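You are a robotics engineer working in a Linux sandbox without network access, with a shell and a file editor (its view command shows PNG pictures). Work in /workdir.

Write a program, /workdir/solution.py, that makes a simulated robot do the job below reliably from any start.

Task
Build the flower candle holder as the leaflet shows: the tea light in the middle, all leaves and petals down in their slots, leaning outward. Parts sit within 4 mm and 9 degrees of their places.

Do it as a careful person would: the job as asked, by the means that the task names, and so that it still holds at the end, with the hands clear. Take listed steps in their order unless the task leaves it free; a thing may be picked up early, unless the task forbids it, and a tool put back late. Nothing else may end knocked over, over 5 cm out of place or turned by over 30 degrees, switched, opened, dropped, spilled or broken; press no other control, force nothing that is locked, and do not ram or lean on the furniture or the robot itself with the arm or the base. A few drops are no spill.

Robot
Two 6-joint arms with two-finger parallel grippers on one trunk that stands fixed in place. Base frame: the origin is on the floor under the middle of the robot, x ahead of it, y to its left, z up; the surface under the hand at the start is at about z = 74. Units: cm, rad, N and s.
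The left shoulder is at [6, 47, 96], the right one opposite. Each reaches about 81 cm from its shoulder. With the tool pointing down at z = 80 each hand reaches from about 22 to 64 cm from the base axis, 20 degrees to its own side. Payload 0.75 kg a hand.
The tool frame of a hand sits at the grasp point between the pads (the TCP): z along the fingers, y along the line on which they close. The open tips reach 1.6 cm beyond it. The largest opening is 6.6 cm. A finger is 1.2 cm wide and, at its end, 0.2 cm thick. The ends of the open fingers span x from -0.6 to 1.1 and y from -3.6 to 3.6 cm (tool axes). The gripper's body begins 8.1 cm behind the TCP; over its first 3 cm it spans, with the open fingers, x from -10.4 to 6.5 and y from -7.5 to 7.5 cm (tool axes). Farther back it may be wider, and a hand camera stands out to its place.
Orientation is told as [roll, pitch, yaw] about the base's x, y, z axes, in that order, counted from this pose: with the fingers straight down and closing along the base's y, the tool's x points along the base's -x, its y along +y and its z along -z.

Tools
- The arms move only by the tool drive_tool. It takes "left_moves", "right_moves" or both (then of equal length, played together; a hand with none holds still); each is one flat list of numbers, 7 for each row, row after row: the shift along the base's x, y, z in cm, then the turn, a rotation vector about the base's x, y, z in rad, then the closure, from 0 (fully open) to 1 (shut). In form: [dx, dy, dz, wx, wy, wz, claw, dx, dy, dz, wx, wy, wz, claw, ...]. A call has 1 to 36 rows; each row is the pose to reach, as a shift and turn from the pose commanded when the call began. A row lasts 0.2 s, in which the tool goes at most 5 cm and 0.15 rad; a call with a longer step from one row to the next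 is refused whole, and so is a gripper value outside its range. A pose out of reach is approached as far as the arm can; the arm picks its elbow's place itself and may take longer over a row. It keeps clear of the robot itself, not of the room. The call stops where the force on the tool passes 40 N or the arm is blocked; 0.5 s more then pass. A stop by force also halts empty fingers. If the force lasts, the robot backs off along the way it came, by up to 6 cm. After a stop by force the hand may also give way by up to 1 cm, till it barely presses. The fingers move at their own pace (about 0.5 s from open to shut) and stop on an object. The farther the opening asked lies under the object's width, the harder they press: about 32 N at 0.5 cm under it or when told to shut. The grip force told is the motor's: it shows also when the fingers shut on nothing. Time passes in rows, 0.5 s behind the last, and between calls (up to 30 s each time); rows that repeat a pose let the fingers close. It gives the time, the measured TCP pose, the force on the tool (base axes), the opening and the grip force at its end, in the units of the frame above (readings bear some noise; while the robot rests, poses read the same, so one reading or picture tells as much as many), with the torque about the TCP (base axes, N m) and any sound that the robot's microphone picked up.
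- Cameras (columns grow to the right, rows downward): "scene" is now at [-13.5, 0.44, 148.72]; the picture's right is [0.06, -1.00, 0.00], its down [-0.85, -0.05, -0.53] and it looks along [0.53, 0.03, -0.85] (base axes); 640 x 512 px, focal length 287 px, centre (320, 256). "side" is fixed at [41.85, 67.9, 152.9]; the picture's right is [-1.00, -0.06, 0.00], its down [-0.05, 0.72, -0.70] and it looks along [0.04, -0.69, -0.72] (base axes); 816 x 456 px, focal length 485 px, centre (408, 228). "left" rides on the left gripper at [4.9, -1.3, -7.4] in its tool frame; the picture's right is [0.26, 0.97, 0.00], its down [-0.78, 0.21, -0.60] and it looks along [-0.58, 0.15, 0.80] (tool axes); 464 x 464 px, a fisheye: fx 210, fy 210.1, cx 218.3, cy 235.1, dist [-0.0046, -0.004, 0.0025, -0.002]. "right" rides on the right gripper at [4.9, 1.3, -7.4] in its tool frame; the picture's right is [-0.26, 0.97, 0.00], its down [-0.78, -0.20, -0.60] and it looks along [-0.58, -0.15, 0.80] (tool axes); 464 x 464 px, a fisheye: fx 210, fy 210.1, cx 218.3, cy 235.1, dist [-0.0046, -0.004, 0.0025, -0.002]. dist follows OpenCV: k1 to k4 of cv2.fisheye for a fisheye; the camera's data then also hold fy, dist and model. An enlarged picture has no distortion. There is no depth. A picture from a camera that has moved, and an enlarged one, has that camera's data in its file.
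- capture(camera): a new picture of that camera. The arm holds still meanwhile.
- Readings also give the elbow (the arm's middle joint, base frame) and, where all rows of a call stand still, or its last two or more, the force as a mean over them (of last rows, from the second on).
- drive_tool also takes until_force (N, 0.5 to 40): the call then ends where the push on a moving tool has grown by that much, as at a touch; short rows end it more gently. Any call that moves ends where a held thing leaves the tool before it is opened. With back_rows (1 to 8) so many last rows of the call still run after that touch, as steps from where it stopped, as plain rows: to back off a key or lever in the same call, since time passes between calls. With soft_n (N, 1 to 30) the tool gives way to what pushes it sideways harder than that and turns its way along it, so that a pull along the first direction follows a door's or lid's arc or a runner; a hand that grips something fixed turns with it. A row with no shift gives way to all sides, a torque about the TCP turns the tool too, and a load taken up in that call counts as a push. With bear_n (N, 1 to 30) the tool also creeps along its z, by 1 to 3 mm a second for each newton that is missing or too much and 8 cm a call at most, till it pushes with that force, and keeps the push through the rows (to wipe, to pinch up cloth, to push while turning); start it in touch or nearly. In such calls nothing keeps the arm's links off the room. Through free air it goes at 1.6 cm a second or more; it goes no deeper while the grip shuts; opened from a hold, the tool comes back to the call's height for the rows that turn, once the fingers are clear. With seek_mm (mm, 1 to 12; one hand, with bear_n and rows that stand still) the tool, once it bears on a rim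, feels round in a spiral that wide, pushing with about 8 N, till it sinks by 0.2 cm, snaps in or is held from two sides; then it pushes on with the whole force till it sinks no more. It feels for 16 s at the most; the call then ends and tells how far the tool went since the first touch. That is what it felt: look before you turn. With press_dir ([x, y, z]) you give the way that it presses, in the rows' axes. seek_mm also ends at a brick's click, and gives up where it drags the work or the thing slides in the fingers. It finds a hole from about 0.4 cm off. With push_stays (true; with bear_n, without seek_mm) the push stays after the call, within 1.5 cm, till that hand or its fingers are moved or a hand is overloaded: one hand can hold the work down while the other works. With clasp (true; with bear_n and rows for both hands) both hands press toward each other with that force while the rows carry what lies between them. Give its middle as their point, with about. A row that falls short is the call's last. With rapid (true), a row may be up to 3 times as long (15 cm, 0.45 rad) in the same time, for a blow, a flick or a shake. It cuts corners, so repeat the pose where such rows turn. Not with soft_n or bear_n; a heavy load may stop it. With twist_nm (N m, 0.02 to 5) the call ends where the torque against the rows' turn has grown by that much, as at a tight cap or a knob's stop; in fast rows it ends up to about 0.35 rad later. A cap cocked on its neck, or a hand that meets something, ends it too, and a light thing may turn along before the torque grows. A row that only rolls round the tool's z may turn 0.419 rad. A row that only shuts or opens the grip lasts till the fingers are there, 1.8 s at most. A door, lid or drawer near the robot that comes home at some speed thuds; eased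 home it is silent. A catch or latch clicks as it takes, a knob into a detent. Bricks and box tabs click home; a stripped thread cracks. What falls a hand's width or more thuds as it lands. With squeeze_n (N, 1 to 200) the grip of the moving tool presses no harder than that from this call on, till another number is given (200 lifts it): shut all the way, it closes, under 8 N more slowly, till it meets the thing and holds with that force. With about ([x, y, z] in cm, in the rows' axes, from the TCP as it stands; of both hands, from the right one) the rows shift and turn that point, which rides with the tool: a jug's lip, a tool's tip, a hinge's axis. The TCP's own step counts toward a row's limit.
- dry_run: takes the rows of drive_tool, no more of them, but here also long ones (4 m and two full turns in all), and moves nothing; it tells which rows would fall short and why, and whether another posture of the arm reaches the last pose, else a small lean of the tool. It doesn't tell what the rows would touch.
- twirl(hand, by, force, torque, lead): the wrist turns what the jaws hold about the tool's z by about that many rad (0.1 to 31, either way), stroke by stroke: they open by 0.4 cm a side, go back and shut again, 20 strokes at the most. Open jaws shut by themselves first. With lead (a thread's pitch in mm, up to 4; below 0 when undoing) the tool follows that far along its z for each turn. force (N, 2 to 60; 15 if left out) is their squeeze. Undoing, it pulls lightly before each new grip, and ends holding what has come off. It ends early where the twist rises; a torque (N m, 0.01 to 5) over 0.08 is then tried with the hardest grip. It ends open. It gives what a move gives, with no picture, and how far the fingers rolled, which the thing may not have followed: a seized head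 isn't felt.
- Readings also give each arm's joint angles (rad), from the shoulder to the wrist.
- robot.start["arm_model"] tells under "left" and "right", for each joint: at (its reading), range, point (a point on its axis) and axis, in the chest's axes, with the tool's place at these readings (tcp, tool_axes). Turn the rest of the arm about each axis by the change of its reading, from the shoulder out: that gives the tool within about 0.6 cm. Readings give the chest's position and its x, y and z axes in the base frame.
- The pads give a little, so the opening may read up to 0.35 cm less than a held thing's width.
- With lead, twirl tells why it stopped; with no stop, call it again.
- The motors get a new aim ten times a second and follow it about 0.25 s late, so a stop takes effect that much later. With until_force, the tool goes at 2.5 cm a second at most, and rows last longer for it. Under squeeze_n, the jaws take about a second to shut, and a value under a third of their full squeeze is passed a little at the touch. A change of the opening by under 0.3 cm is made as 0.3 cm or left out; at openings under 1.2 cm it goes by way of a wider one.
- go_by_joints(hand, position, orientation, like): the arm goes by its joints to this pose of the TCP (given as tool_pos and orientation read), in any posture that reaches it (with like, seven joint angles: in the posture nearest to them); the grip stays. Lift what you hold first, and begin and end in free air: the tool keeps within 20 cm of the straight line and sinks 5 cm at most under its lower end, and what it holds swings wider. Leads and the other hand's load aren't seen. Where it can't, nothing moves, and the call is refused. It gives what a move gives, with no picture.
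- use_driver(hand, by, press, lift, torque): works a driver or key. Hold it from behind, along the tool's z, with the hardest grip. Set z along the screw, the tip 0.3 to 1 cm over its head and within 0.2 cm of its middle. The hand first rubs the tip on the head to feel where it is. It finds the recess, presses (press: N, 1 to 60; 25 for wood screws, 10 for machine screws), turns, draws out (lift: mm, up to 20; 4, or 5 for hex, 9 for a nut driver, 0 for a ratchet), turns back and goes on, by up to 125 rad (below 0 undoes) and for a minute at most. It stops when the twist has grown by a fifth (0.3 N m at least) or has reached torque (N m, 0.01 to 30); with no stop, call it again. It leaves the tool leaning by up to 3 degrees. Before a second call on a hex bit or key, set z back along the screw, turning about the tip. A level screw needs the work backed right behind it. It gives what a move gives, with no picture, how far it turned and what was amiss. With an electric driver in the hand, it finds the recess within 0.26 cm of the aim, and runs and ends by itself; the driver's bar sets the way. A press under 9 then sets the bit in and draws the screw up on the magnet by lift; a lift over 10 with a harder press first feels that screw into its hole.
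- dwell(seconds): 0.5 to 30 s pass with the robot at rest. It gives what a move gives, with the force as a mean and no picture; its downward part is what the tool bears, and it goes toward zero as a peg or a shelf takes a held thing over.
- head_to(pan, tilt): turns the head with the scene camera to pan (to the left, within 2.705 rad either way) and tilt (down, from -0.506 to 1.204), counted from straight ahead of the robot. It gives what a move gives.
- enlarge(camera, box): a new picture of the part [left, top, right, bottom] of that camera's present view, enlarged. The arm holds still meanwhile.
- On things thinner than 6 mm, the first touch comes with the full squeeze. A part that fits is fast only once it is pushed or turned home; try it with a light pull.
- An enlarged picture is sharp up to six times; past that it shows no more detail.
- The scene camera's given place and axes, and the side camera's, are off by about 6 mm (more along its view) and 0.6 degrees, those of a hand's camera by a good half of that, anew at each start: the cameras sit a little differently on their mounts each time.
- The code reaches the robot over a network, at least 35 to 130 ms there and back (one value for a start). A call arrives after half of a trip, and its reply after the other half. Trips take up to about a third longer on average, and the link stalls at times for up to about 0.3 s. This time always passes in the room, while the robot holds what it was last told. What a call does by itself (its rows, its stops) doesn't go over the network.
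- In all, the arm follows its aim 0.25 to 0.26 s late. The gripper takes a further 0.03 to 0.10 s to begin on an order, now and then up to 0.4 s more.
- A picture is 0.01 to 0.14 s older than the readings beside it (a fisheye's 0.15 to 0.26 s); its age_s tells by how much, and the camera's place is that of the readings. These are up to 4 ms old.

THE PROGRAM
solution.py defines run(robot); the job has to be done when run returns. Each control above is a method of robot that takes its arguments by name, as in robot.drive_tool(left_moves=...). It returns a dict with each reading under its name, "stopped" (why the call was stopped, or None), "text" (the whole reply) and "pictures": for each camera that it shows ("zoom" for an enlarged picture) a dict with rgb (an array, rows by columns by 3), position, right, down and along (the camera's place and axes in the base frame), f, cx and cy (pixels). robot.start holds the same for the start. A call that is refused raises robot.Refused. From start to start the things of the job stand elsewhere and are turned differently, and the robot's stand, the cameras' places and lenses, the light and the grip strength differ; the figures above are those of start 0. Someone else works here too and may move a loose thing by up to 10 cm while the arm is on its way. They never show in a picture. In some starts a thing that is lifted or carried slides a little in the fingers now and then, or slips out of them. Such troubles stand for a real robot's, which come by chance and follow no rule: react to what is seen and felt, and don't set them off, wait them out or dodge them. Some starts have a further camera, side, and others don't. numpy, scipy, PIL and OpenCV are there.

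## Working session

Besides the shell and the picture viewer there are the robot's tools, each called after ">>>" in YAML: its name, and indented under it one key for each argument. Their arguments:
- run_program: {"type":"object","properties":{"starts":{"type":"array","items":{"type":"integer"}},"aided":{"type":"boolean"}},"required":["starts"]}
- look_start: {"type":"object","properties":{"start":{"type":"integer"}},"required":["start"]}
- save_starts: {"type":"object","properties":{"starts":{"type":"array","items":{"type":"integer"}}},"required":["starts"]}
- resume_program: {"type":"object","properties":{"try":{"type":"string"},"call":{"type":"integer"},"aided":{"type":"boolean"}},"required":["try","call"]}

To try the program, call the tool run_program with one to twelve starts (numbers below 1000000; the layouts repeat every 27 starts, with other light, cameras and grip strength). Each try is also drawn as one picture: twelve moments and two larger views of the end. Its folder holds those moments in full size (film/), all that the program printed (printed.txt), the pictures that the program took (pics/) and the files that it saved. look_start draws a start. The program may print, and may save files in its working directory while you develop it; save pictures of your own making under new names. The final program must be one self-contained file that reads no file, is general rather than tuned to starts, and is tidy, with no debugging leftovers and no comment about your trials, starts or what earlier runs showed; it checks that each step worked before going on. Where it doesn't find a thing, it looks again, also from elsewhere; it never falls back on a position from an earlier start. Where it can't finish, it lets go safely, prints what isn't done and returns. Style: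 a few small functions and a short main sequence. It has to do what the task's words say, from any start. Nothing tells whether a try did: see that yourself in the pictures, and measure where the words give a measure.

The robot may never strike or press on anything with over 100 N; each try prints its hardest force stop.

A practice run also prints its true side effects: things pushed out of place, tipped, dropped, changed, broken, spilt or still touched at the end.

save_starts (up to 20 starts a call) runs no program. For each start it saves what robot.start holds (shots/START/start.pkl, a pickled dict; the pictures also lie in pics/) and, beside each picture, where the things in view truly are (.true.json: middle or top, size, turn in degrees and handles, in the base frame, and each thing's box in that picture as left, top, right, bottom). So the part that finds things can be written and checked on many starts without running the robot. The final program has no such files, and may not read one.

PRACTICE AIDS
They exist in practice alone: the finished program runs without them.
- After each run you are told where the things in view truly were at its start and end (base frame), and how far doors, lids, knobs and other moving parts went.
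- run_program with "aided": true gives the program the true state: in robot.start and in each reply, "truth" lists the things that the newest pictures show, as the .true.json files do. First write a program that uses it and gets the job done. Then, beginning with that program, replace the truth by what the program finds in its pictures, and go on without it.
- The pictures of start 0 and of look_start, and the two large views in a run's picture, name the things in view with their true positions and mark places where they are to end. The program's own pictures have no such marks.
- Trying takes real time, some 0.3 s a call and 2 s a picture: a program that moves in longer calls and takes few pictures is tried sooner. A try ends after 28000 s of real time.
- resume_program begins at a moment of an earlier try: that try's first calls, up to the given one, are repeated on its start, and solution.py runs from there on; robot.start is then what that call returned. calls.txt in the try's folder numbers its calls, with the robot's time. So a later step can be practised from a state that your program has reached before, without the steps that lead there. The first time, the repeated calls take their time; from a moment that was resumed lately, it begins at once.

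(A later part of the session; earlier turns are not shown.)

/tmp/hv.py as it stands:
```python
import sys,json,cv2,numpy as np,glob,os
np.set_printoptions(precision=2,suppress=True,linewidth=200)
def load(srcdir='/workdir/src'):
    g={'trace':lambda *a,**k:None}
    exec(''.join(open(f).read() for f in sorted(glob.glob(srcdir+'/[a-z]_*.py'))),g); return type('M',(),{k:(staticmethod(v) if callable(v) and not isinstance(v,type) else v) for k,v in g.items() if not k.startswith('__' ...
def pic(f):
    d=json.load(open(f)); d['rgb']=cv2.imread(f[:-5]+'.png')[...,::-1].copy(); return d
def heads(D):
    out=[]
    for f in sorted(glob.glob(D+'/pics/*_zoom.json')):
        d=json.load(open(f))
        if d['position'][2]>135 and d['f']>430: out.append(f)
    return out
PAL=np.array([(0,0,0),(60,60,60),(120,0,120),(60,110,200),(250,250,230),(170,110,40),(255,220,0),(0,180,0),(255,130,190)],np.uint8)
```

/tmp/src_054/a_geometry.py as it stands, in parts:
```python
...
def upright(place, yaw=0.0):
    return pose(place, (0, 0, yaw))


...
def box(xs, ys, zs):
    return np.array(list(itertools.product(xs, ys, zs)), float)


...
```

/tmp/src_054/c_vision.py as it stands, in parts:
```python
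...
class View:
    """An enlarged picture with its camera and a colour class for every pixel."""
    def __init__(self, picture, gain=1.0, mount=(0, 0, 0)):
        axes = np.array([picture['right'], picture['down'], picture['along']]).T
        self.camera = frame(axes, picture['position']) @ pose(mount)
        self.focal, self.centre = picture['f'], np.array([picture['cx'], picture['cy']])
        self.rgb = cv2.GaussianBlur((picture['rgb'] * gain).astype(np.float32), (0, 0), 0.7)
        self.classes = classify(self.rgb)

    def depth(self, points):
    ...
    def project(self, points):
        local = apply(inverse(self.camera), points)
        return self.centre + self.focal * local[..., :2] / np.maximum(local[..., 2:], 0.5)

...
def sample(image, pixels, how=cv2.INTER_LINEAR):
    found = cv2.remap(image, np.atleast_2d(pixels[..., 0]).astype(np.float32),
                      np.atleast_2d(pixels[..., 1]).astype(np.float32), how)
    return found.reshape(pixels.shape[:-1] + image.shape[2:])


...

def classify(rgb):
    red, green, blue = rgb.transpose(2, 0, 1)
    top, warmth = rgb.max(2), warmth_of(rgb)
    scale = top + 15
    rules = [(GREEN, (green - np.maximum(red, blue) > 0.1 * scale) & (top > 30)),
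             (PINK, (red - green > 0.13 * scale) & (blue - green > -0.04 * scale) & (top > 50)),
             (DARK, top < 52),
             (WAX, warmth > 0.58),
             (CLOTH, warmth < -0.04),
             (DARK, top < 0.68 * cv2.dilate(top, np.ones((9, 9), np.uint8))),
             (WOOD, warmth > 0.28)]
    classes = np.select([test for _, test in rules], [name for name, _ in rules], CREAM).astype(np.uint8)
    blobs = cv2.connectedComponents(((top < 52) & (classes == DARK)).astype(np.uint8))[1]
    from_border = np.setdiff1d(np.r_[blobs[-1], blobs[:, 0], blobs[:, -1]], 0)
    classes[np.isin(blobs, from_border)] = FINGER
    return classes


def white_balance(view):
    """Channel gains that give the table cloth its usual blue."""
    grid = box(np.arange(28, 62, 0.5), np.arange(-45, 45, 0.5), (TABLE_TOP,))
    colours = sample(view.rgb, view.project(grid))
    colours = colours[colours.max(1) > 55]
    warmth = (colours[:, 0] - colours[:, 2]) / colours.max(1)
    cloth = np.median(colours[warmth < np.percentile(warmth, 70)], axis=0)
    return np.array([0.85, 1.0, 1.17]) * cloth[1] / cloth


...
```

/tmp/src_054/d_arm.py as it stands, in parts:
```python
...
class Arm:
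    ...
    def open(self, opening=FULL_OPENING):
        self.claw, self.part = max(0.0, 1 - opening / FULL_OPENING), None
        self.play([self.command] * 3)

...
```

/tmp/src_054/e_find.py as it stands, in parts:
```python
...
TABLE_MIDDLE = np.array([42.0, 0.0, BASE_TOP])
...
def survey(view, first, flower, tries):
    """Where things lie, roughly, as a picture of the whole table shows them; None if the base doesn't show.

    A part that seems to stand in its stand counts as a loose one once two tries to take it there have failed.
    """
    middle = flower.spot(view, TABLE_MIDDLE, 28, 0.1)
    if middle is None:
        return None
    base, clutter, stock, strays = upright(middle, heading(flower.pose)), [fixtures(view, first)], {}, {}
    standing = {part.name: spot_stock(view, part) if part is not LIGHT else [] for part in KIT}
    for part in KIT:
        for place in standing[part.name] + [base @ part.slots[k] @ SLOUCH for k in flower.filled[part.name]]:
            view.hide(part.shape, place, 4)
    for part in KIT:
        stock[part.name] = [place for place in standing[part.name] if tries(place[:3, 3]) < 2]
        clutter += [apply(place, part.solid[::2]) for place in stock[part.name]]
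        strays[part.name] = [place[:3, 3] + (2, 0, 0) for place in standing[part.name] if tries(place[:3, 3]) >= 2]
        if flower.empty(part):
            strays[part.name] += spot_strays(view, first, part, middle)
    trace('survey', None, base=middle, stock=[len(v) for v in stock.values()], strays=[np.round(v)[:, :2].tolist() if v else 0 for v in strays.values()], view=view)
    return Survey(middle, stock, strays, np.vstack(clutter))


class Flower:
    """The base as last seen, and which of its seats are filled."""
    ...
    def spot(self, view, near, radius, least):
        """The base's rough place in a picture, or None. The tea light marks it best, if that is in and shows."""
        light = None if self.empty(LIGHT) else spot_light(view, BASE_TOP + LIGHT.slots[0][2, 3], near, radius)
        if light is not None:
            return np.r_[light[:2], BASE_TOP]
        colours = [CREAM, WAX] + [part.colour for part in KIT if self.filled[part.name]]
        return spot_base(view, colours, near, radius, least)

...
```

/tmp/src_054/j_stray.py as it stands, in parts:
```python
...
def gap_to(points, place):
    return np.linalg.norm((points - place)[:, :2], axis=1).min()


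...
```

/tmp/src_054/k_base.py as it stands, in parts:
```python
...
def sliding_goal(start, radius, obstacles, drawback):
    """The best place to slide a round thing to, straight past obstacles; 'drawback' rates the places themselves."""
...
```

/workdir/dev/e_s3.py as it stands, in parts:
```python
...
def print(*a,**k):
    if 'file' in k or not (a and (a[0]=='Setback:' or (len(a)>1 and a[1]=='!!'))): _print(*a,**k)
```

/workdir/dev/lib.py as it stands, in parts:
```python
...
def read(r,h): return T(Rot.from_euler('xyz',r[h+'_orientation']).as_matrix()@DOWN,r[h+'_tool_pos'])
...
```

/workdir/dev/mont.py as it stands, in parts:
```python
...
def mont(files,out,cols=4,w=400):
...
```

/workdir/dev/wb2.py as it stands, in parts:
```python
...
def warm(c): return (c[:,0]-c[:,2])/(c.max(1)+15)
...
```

View /tmp/m2.png

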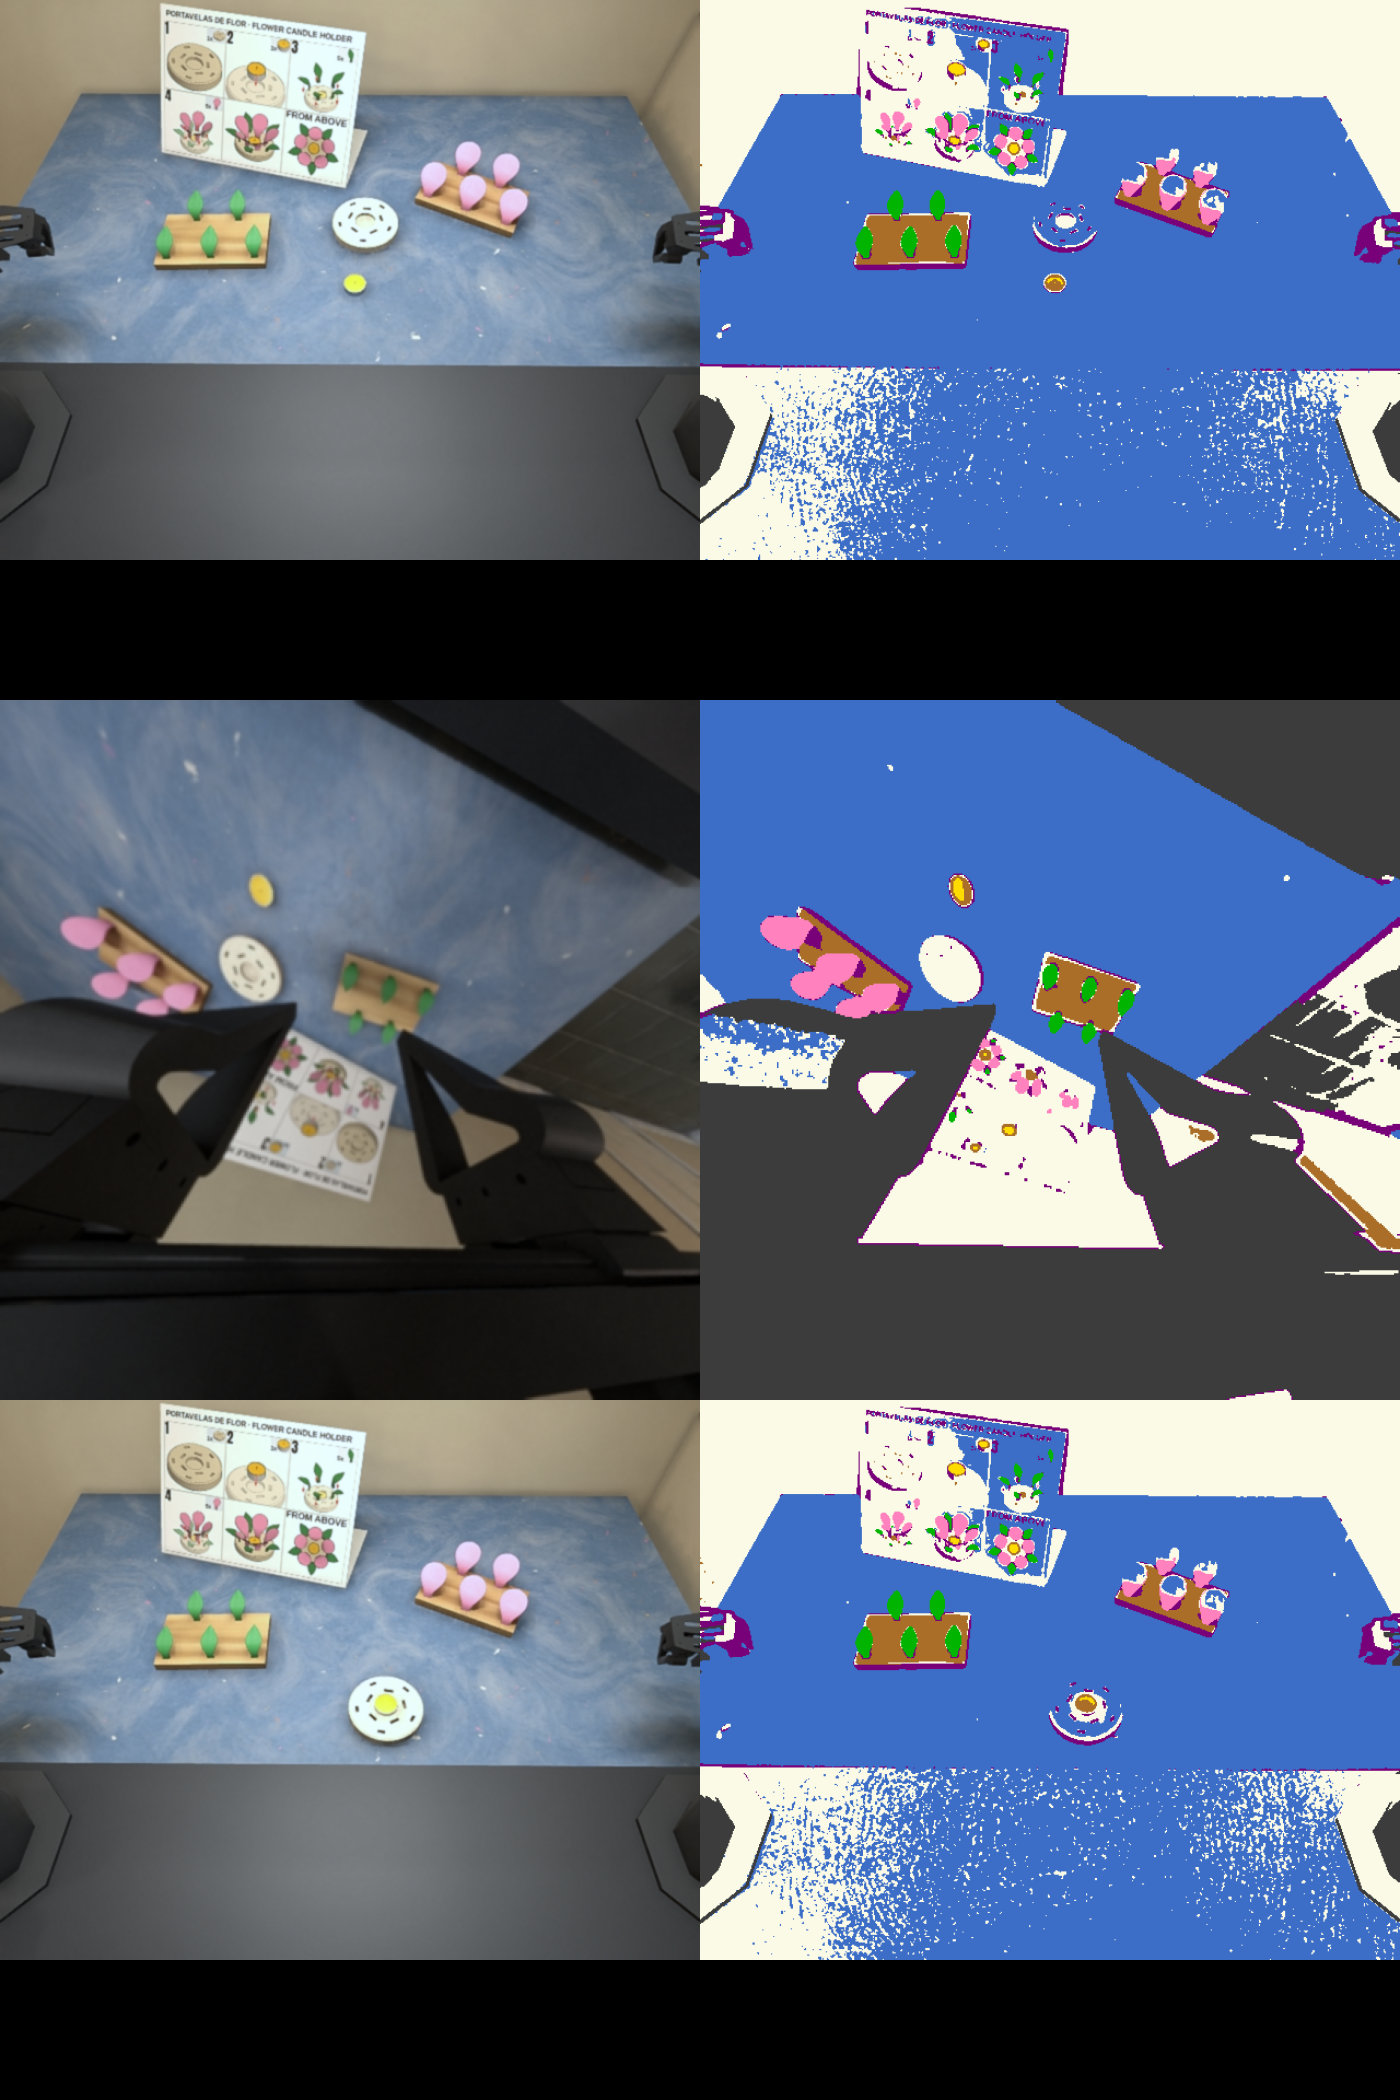

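```bash
cd /workdir; ls runs/056_start324/film; cat > /tmp/t5.py <<'E'
exec(open('/tmp/hv.py').read())
import sys; sys.path.insert(0,'/workdir/dev'); from mont import mont
F=sorted(glob.glob('/workdir/runs/056_start324/film/*.png'))[1:7]
mont([cv2.imread(f)[170:350,170:470] for f in F],'/tmp/m3.png',3,520)
M=load()
P='/workdir/runs/056_start324/pics/'
def V(n,g=None):
    p=pic(P+f'{n:03d}_zoom.json'); return M.View(p,M.white_balance(M.View(p)) if g is None else g)
first=V(19); gl=M.white_balance(M.View(pic(P+'004_zoom.json')))
s=M.survey(V(24,gl),first,M.Flower(),lambda p:0)
sh=[np.array([6,47,96.]),np.array([6,-47,96.])]
goal=M.sliding_goal(s.base,6.3,s.clutter,lambda spot:max(0,max(np.linalg.norm((spot-x)[:2]) for x in sh)-54.5)); print('base goal',goal)
lane=np.linspace(s.base,goal,20); f=M.Flower(); f.pose=M.upright(s.base)
g2=M.sliding_goal(np.array([36.5,0,75.6]),3.8,np.vstack([s.clutter,f.solid]),lambda spot:2*max(0,11.5-M.gap_to(lane,spot))-0.05*spot[1]); print('light goal',g2)
E
python /tmp/t5.py; sed -n 40,56p runs/056_start324/calls.txt | tr '\n' ';'
```

```text
00_0s.png
01_27s.png
02_46s.png
03_70s.png
04_95s.png
05_117s.png
06_160s.png
07_197s.png
08_247s.png
09_309s.png
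10_362s.png
11_426s.png
base goal [33.   0.  76.4]
light goal [36.  12.  75.6]
40 58.3 s drive_tool;41 59.7 s drive_tool;42 61.7 s drive_tool;43 63.7 s drive_tool;44 66.5 s drive_tool;45 68.1 s drive_tool;46 69.7 s drive_tool;47 71.3 s drive_tool;48 72.9 s drive_tool;49 74.5 s drive_tool;50 75.9 s drive_tool;51 78.0 s drive_tool;52 79.4 s drive_tool;53 81.5 s drive_tool;54 84.1 s drive_tool;55 86.0 s drive_tool;56 86.1 s enlarge;
```

View /tmp/m3.png

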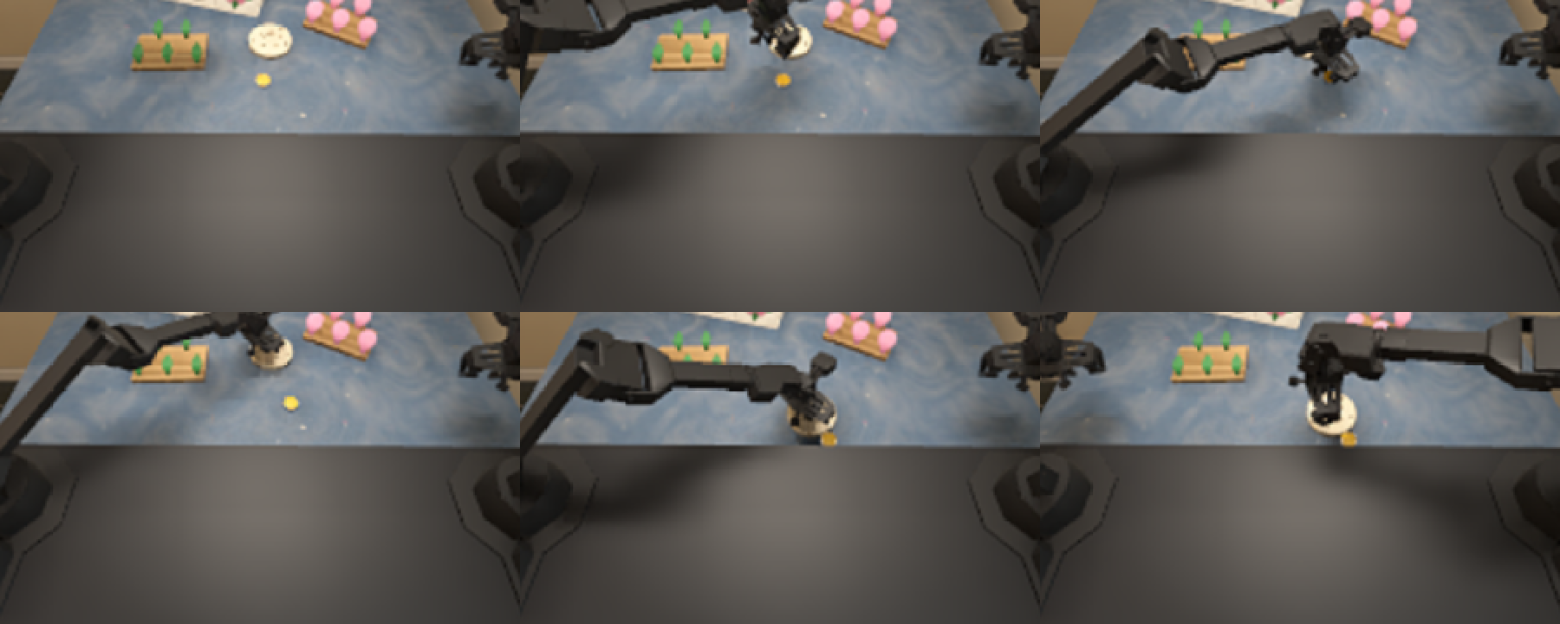

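```bash
cd /workdir; cp -r src /tmp/src_before_057; python - <<'E'
import re
p='/workdir/src/c_vision.py'; s=open(p).read()
s=s.replace("""        self.rgb = cv2.GaussianBlur((picture['rgb'] * gain).astype(np.float32), (0, 0), 0.7)
        self.classes = classify(self.rgb)
""","""        balanced = (picture['rgb'] * gain).astype(np.float32)
        self.rgb = cv2.GaussianBlur(balanced, (0, 0), 0.7)
        self.classes = classify(cv2.GaussianBlur(unburnt(balanced, picture['rgb'] >= 250), (0, 0), 0.7))
""")
s=s.replace('''def classify(rgb):''','''def unburnt(rgb, burnt):
    """Raises green and red over the cooler channels where they are burnt out: all bright things here are warm."""
    rgb = rgb.copy()
    for channel in (1, 0):
        rgb[..., channel] = np.maximum(rgb[..., channel], 1.05 * burnt[..., channel] * rgb[..., channel + 1:].max(2))
    return rgb


def classify(rgb):''')
open(p,'w').write(s)
p='/workdir/src/e_find.py'; s=open(p).read()
s=s.replace("flower.spot(view, TABLE_MIDDLE, 28, 0.1)","flower.spot(view, TABLE_MIDDLE, 25, 0.1)")
open(p,'w').write(s)
E
python /tmp/t4.py
cat > /tmp/t6.py <<'E'
exec(open('/tmp/hv.py').read())
M=load()
L=[]
for D in sorted(glob.glob('/workdir/runs/05[1-6]_start*')+glob.glob('/workdir/runs/04[5-9]_start*')):
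    F=sorted(glob.glob(D+'/pics/*_zoom.json'))[:2]
    for f in F:
        p=pic(f); v=M.View(p)
        if p['position'][2]>110: continue
        c=M.sample(v.rgb,v.project(M.box(np.arange(28,62,.5),np.arange(-45,45,.5),(74,)))); c=c[c.max(1)>55]
        w=(c[:,0]-c[:,2])/c.max(1); cl=np.median(c[w<np.percentile(w,70)],axis=0)
        L.append((cl[1],np.percentile(v.rgb.max(2)[v.classes==1],50) if (v.classes==1).any() else -1,D[-8:]))
L.sort(); print([(int(a),int(b),c) for a,b,c in L[:6]+L[-6:]]); print(np.percentile([l[0] for l in L],[0,5,25,50,75,95,100]))
E
python /tmp/t6.py; nproc
```

```text
base [255 255 246] 4
base2 [255 255 241] 4
wax [255 254  78] 6
petal [255 211 226] 8
petal2 [254 215 230] 8
wood [255 200 125] 5
leaf [119 194 109] 7
[0.93 1.   1.1 ]
19 (array([49.75, -2.75, 76.4 ]), {'tea light': 0, 'leaf': 5, 'petal': 5}, {'tea light': [array([36.62, -0.64, 75.4 ])], 'leaf': [], 'petal': []}, 3573)
  clutter in the middle 0 []
24 (array([48.75,  1.75, 76.4 ]), {'tea light': 0, 'leaf': 5, 'petal': 5}, {'tea light': [array([36.3 ,  3.61, 75.4 ])], 'leaf': [], 'petal': []}, 2972)
  clutter in the middle 0 []
214 (array([31. , -6. , 76.4]), {'tea light': 0, 'leaf': 5, 'petal': 5}, {'tea light': [], 'leaf': [], 'petal': []}, 3565)
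  clutter in the middle 0 []
[(74, 11, 'start205'), (83, 15, 'start302'), (85, 16, 'start217'), (86, 15, 'start209'), (87, 17, 'start210'), (87, 15, 'start209'), (131, 31, 'start232'), (134, 27, 'start322'), (136, 32, 'start235'), (138, 31, 'start214'), (150, 35, 'start234'), (155, 35, 'start222')]
[ 74.15  95.4  106.37 112.96 119.58 127.8  155.5 ]
2
```

View /tmp/m2.png

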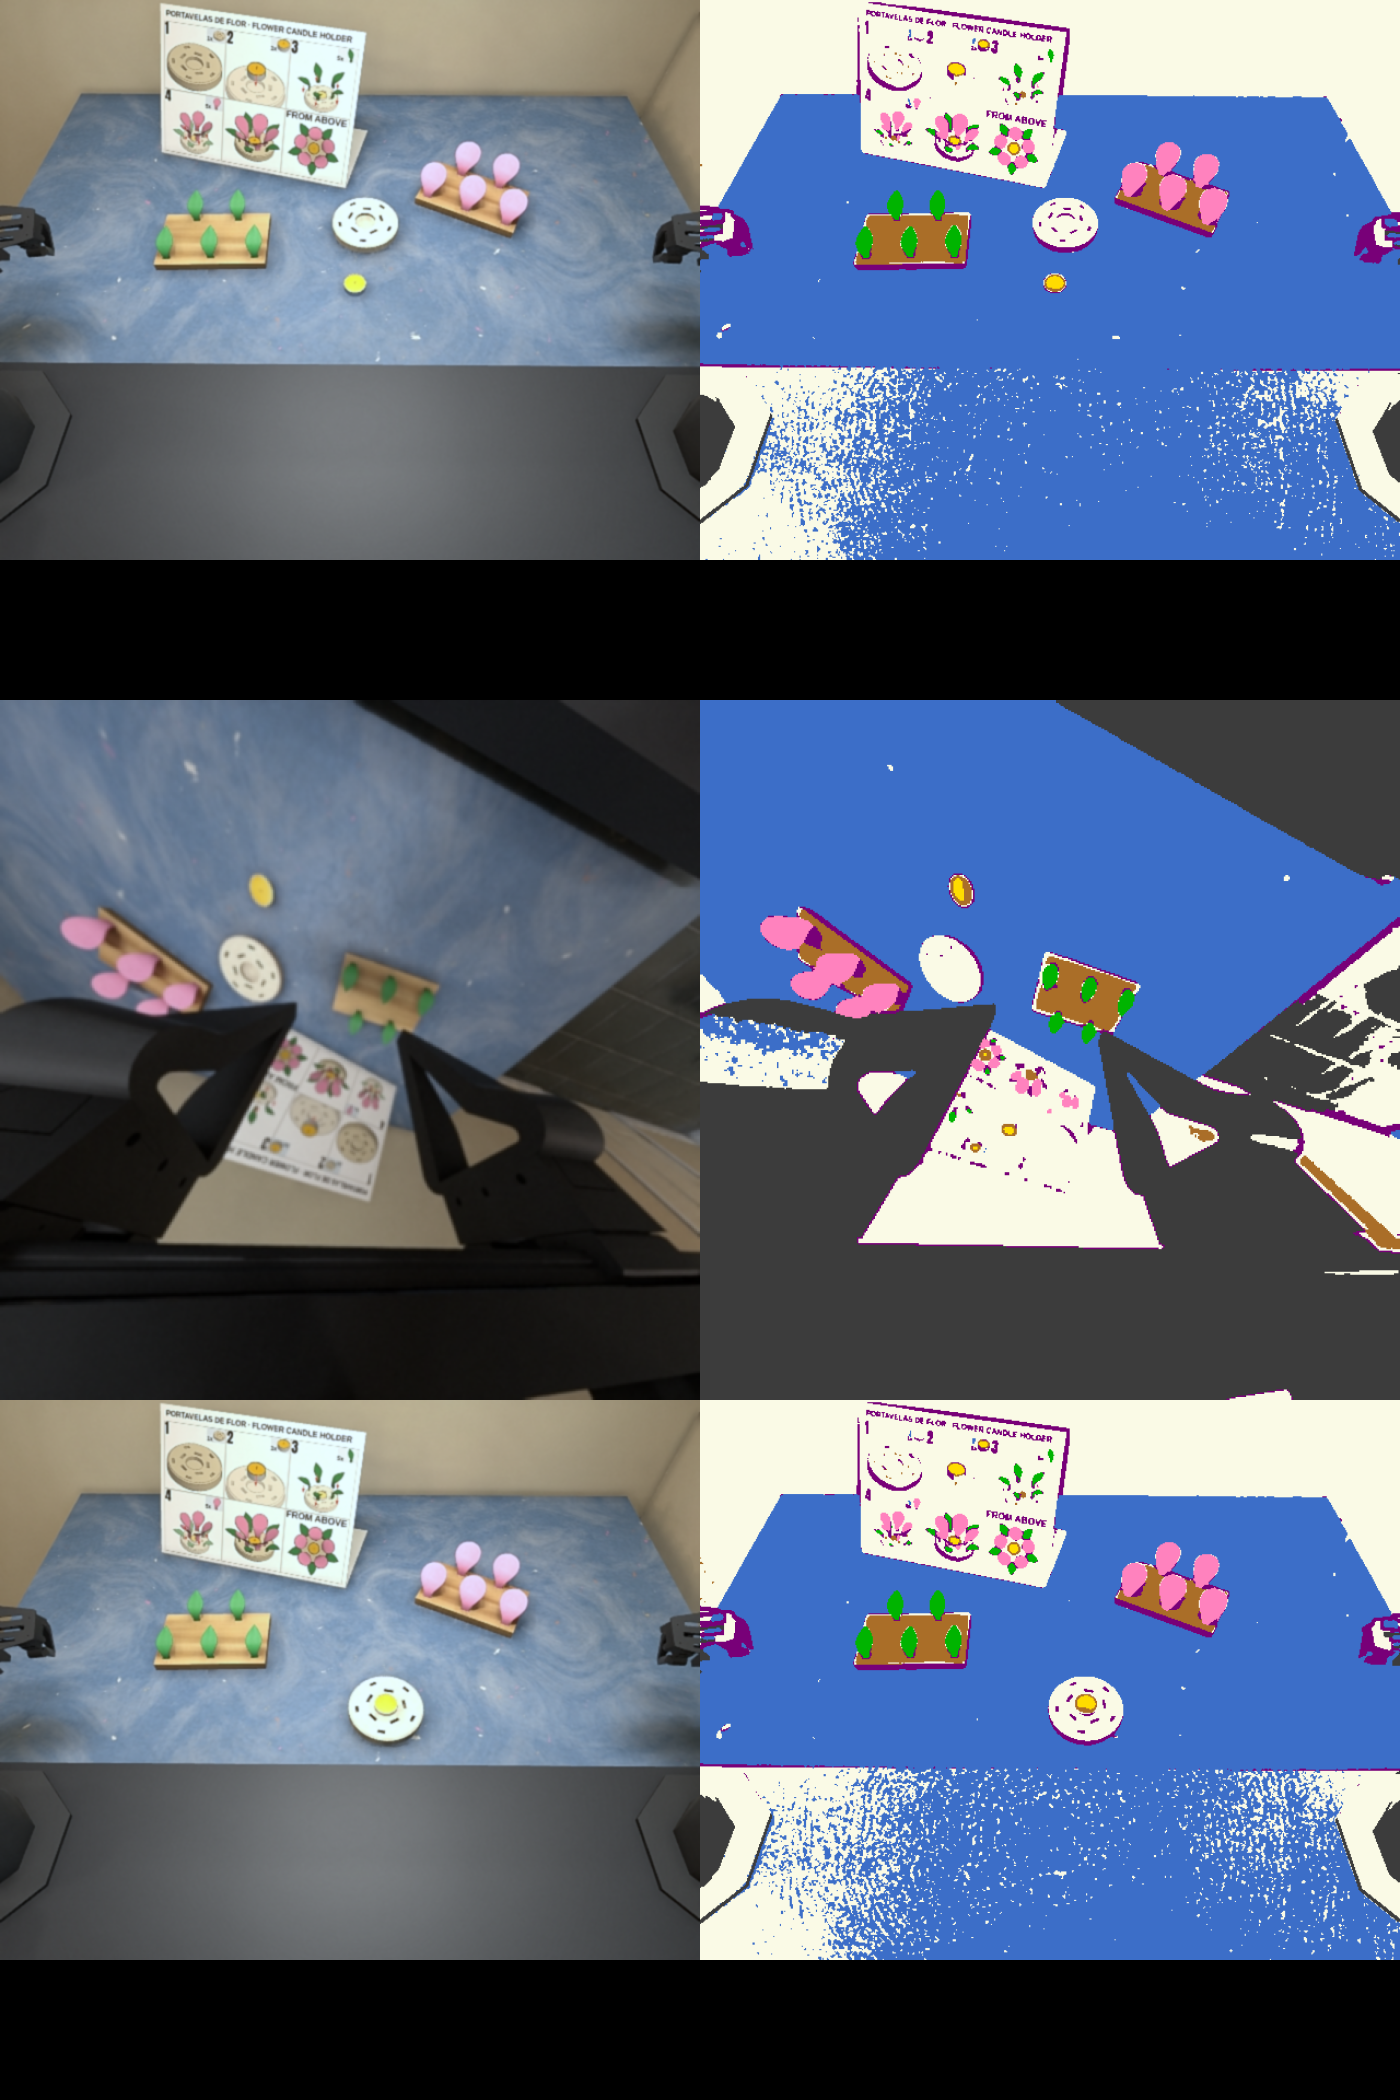

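```bash
cd /workdir; python - <<'E'
p='/workdir/src/c_vision.py'; s=open(p).read()
s=s.replace('"""Channel gains that give the table cloth its usual blue."""','"""Channel gains that give the table cloth its usual blue, and a brightness within the usual range."""')
s=s.replace("return np.array([0.85, 1.0, 1.17]) * cloth[1] / cloth","return np.array([0.85, 1.0, 1.17]) * np.clip(cloth[1], 95, 130) / cloth")
open(p,'w').write(s)
E
cat > /tmp/t7.py <<'E'
exec(open('/tmp/hv.py').read())
M=load(sys.argv[1]); R=load('/workdir/src')
Ds=sorted(glob.glob('/workdir/runs/05[456]_start*'))
def sv(M,f,k,filled,first=None):
    p=pic(f); p['rgb']=np.clip(p['rgb']*k,0,255).astype(np.uint8)
    v=M.View(p,M.white_balance(M.View(p))); fl=M.Flower(); fl.filled['tea light']=set(filled)
    return M.survey(v,first or v,fl,lambda p:0),v
refs={}
for D in Ds:
    H=heads(D); refs[D]=[sv(R,H[0],1,[])[0],sv(R,H[-9],1,[0])[0]]
for k in (0.55,0.7,1,1.25,1.45,1.65):
    bad=[]
    for D in Ds:
        if D.endswith('324') and k>1.1: continue
        H=heads(D); a,v=sv(M,H[0],k,[]); b,_=sv(M,H[-9],k,[0],v); ra,rb=refs[D]; why=''
        if a is None or np.linalg.norm(a.base-ra.base)>1.5: why+='B'
        else:
            if [len(a.stock[n]) for n in('leaf','petal')]!=[5,5]: why+='S'
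            L=a.strays['tea light']
            if len(L)!=1 or np.linalg.norm(L[0]-ra.strays['tea light'][0])>1.5: why+='L'
        if b is None or np.linalg.norm(b.base-rb.base)>1.5: why+='b'
        if why: bad.append(D[-3:]+why)
    print(k,len(bad),' '.join(bad),flush=True)
E
(time python /tmp/t7.py /tmp/src_before_057 > /tmp/o_old.txt) 2>&1 | grep real & python /tmp/t7.py /workdir/src > /tmp/o_new.txt; wait; echo OLD; cat /tmp/o_old.txt; echo NEW; cat /tmp/o_new.txt
```

```text
real	1m40.364s
OLD
0.55 1 324Bb
0.7 1 324Bb
1 1 324Bb
1.25 5 303B 306B 314B 316Bb 319Bb
1.45 21 301B 302Bb 303Bb 304Bb 306Bb 307Bb 308Bb 309Bb 310Bb 311Bb 312B 313Bb 314Bb 315B 316Bb 317Bb 319Bb 320Bb 321B 322Bb 325Bb
1.65 25 300Bb 301Bb 302Bb 303Bb 304Bb 305Bb 306Bb 307Bb 308Bb 309Bb 310Bb 311Bb 312Bb 313Bb 314Bb 315Bb 316Bb 317Bb 318S 319Bb 320Bb 321Bb 322Bb 323Bb 325Bb
NEW
0.55 1 324Bb
0.7 1 324Bb
1 0 
1.25 0 
1.45 1 316L
1.65 12 303S 304SL 306S 308b 310L 313S 314S 315S 316SL 319L 321SL 322SL
```

```bash
cd /workdir/dev && python strip.py && cd .. && cp solution.py /tmp/clean_057.py && cp -r src /tmp/src_057 && diff /tmp/clean_054.py solution.py
```

```text
1527 lines
unused def run
undefined set()
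186,187c186,188
<         self.rgb = cv2.GaussianBlur((picture['rgb'] * gain).astype(np.float32), (0, 0), 0.7)
<         self.classes = classify(self.rgb)
---
>         balanced = (picture['rgb'] * gain).astype(np.float32)
>         self.rgb = cv2.GaussianBlur(balanced, (0, 0), 0.7)
>         self.classes = classify(cv2.GaussianBlur(unburnt(balanced, picture['rgb'] >= 250), (0, 0), 0.7))
213a215,222
> def unburnt(rgb, burnt):
>     """Raises green and red over the cooler channels where they are burnt out: all bright things here are warm."""
>     rgb = rgb.copy()
>     for channel in (1, 0):
>         rgb[..., channel] = np.maximum(rgb[..., channel], 1.05 * burnt[..., channel] * rgb[..., channel + 1:].max(2))
>     return rgb
> 
> 
233c242
<     """Channel gains that give the table cloth its usual blue."""
---
>     """Channel gains that give the table cloth its usual blue, and a brightness within the usual range."""
239c248
<     return np.array([0.85, 1.0, 1.17]) * cloth[1] / cloth
---
>     return np.array([0.85, 1.0, 1.17]) * np.clip(cloth[1], 95, 130) / cloth
678c687
<     middle = flower.spot(view, TABLE_MIDDLE, 28, 0.1)
---
>     middle = flower.spot(view, TABLE_MIDDLE, 25, 0.1)
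```

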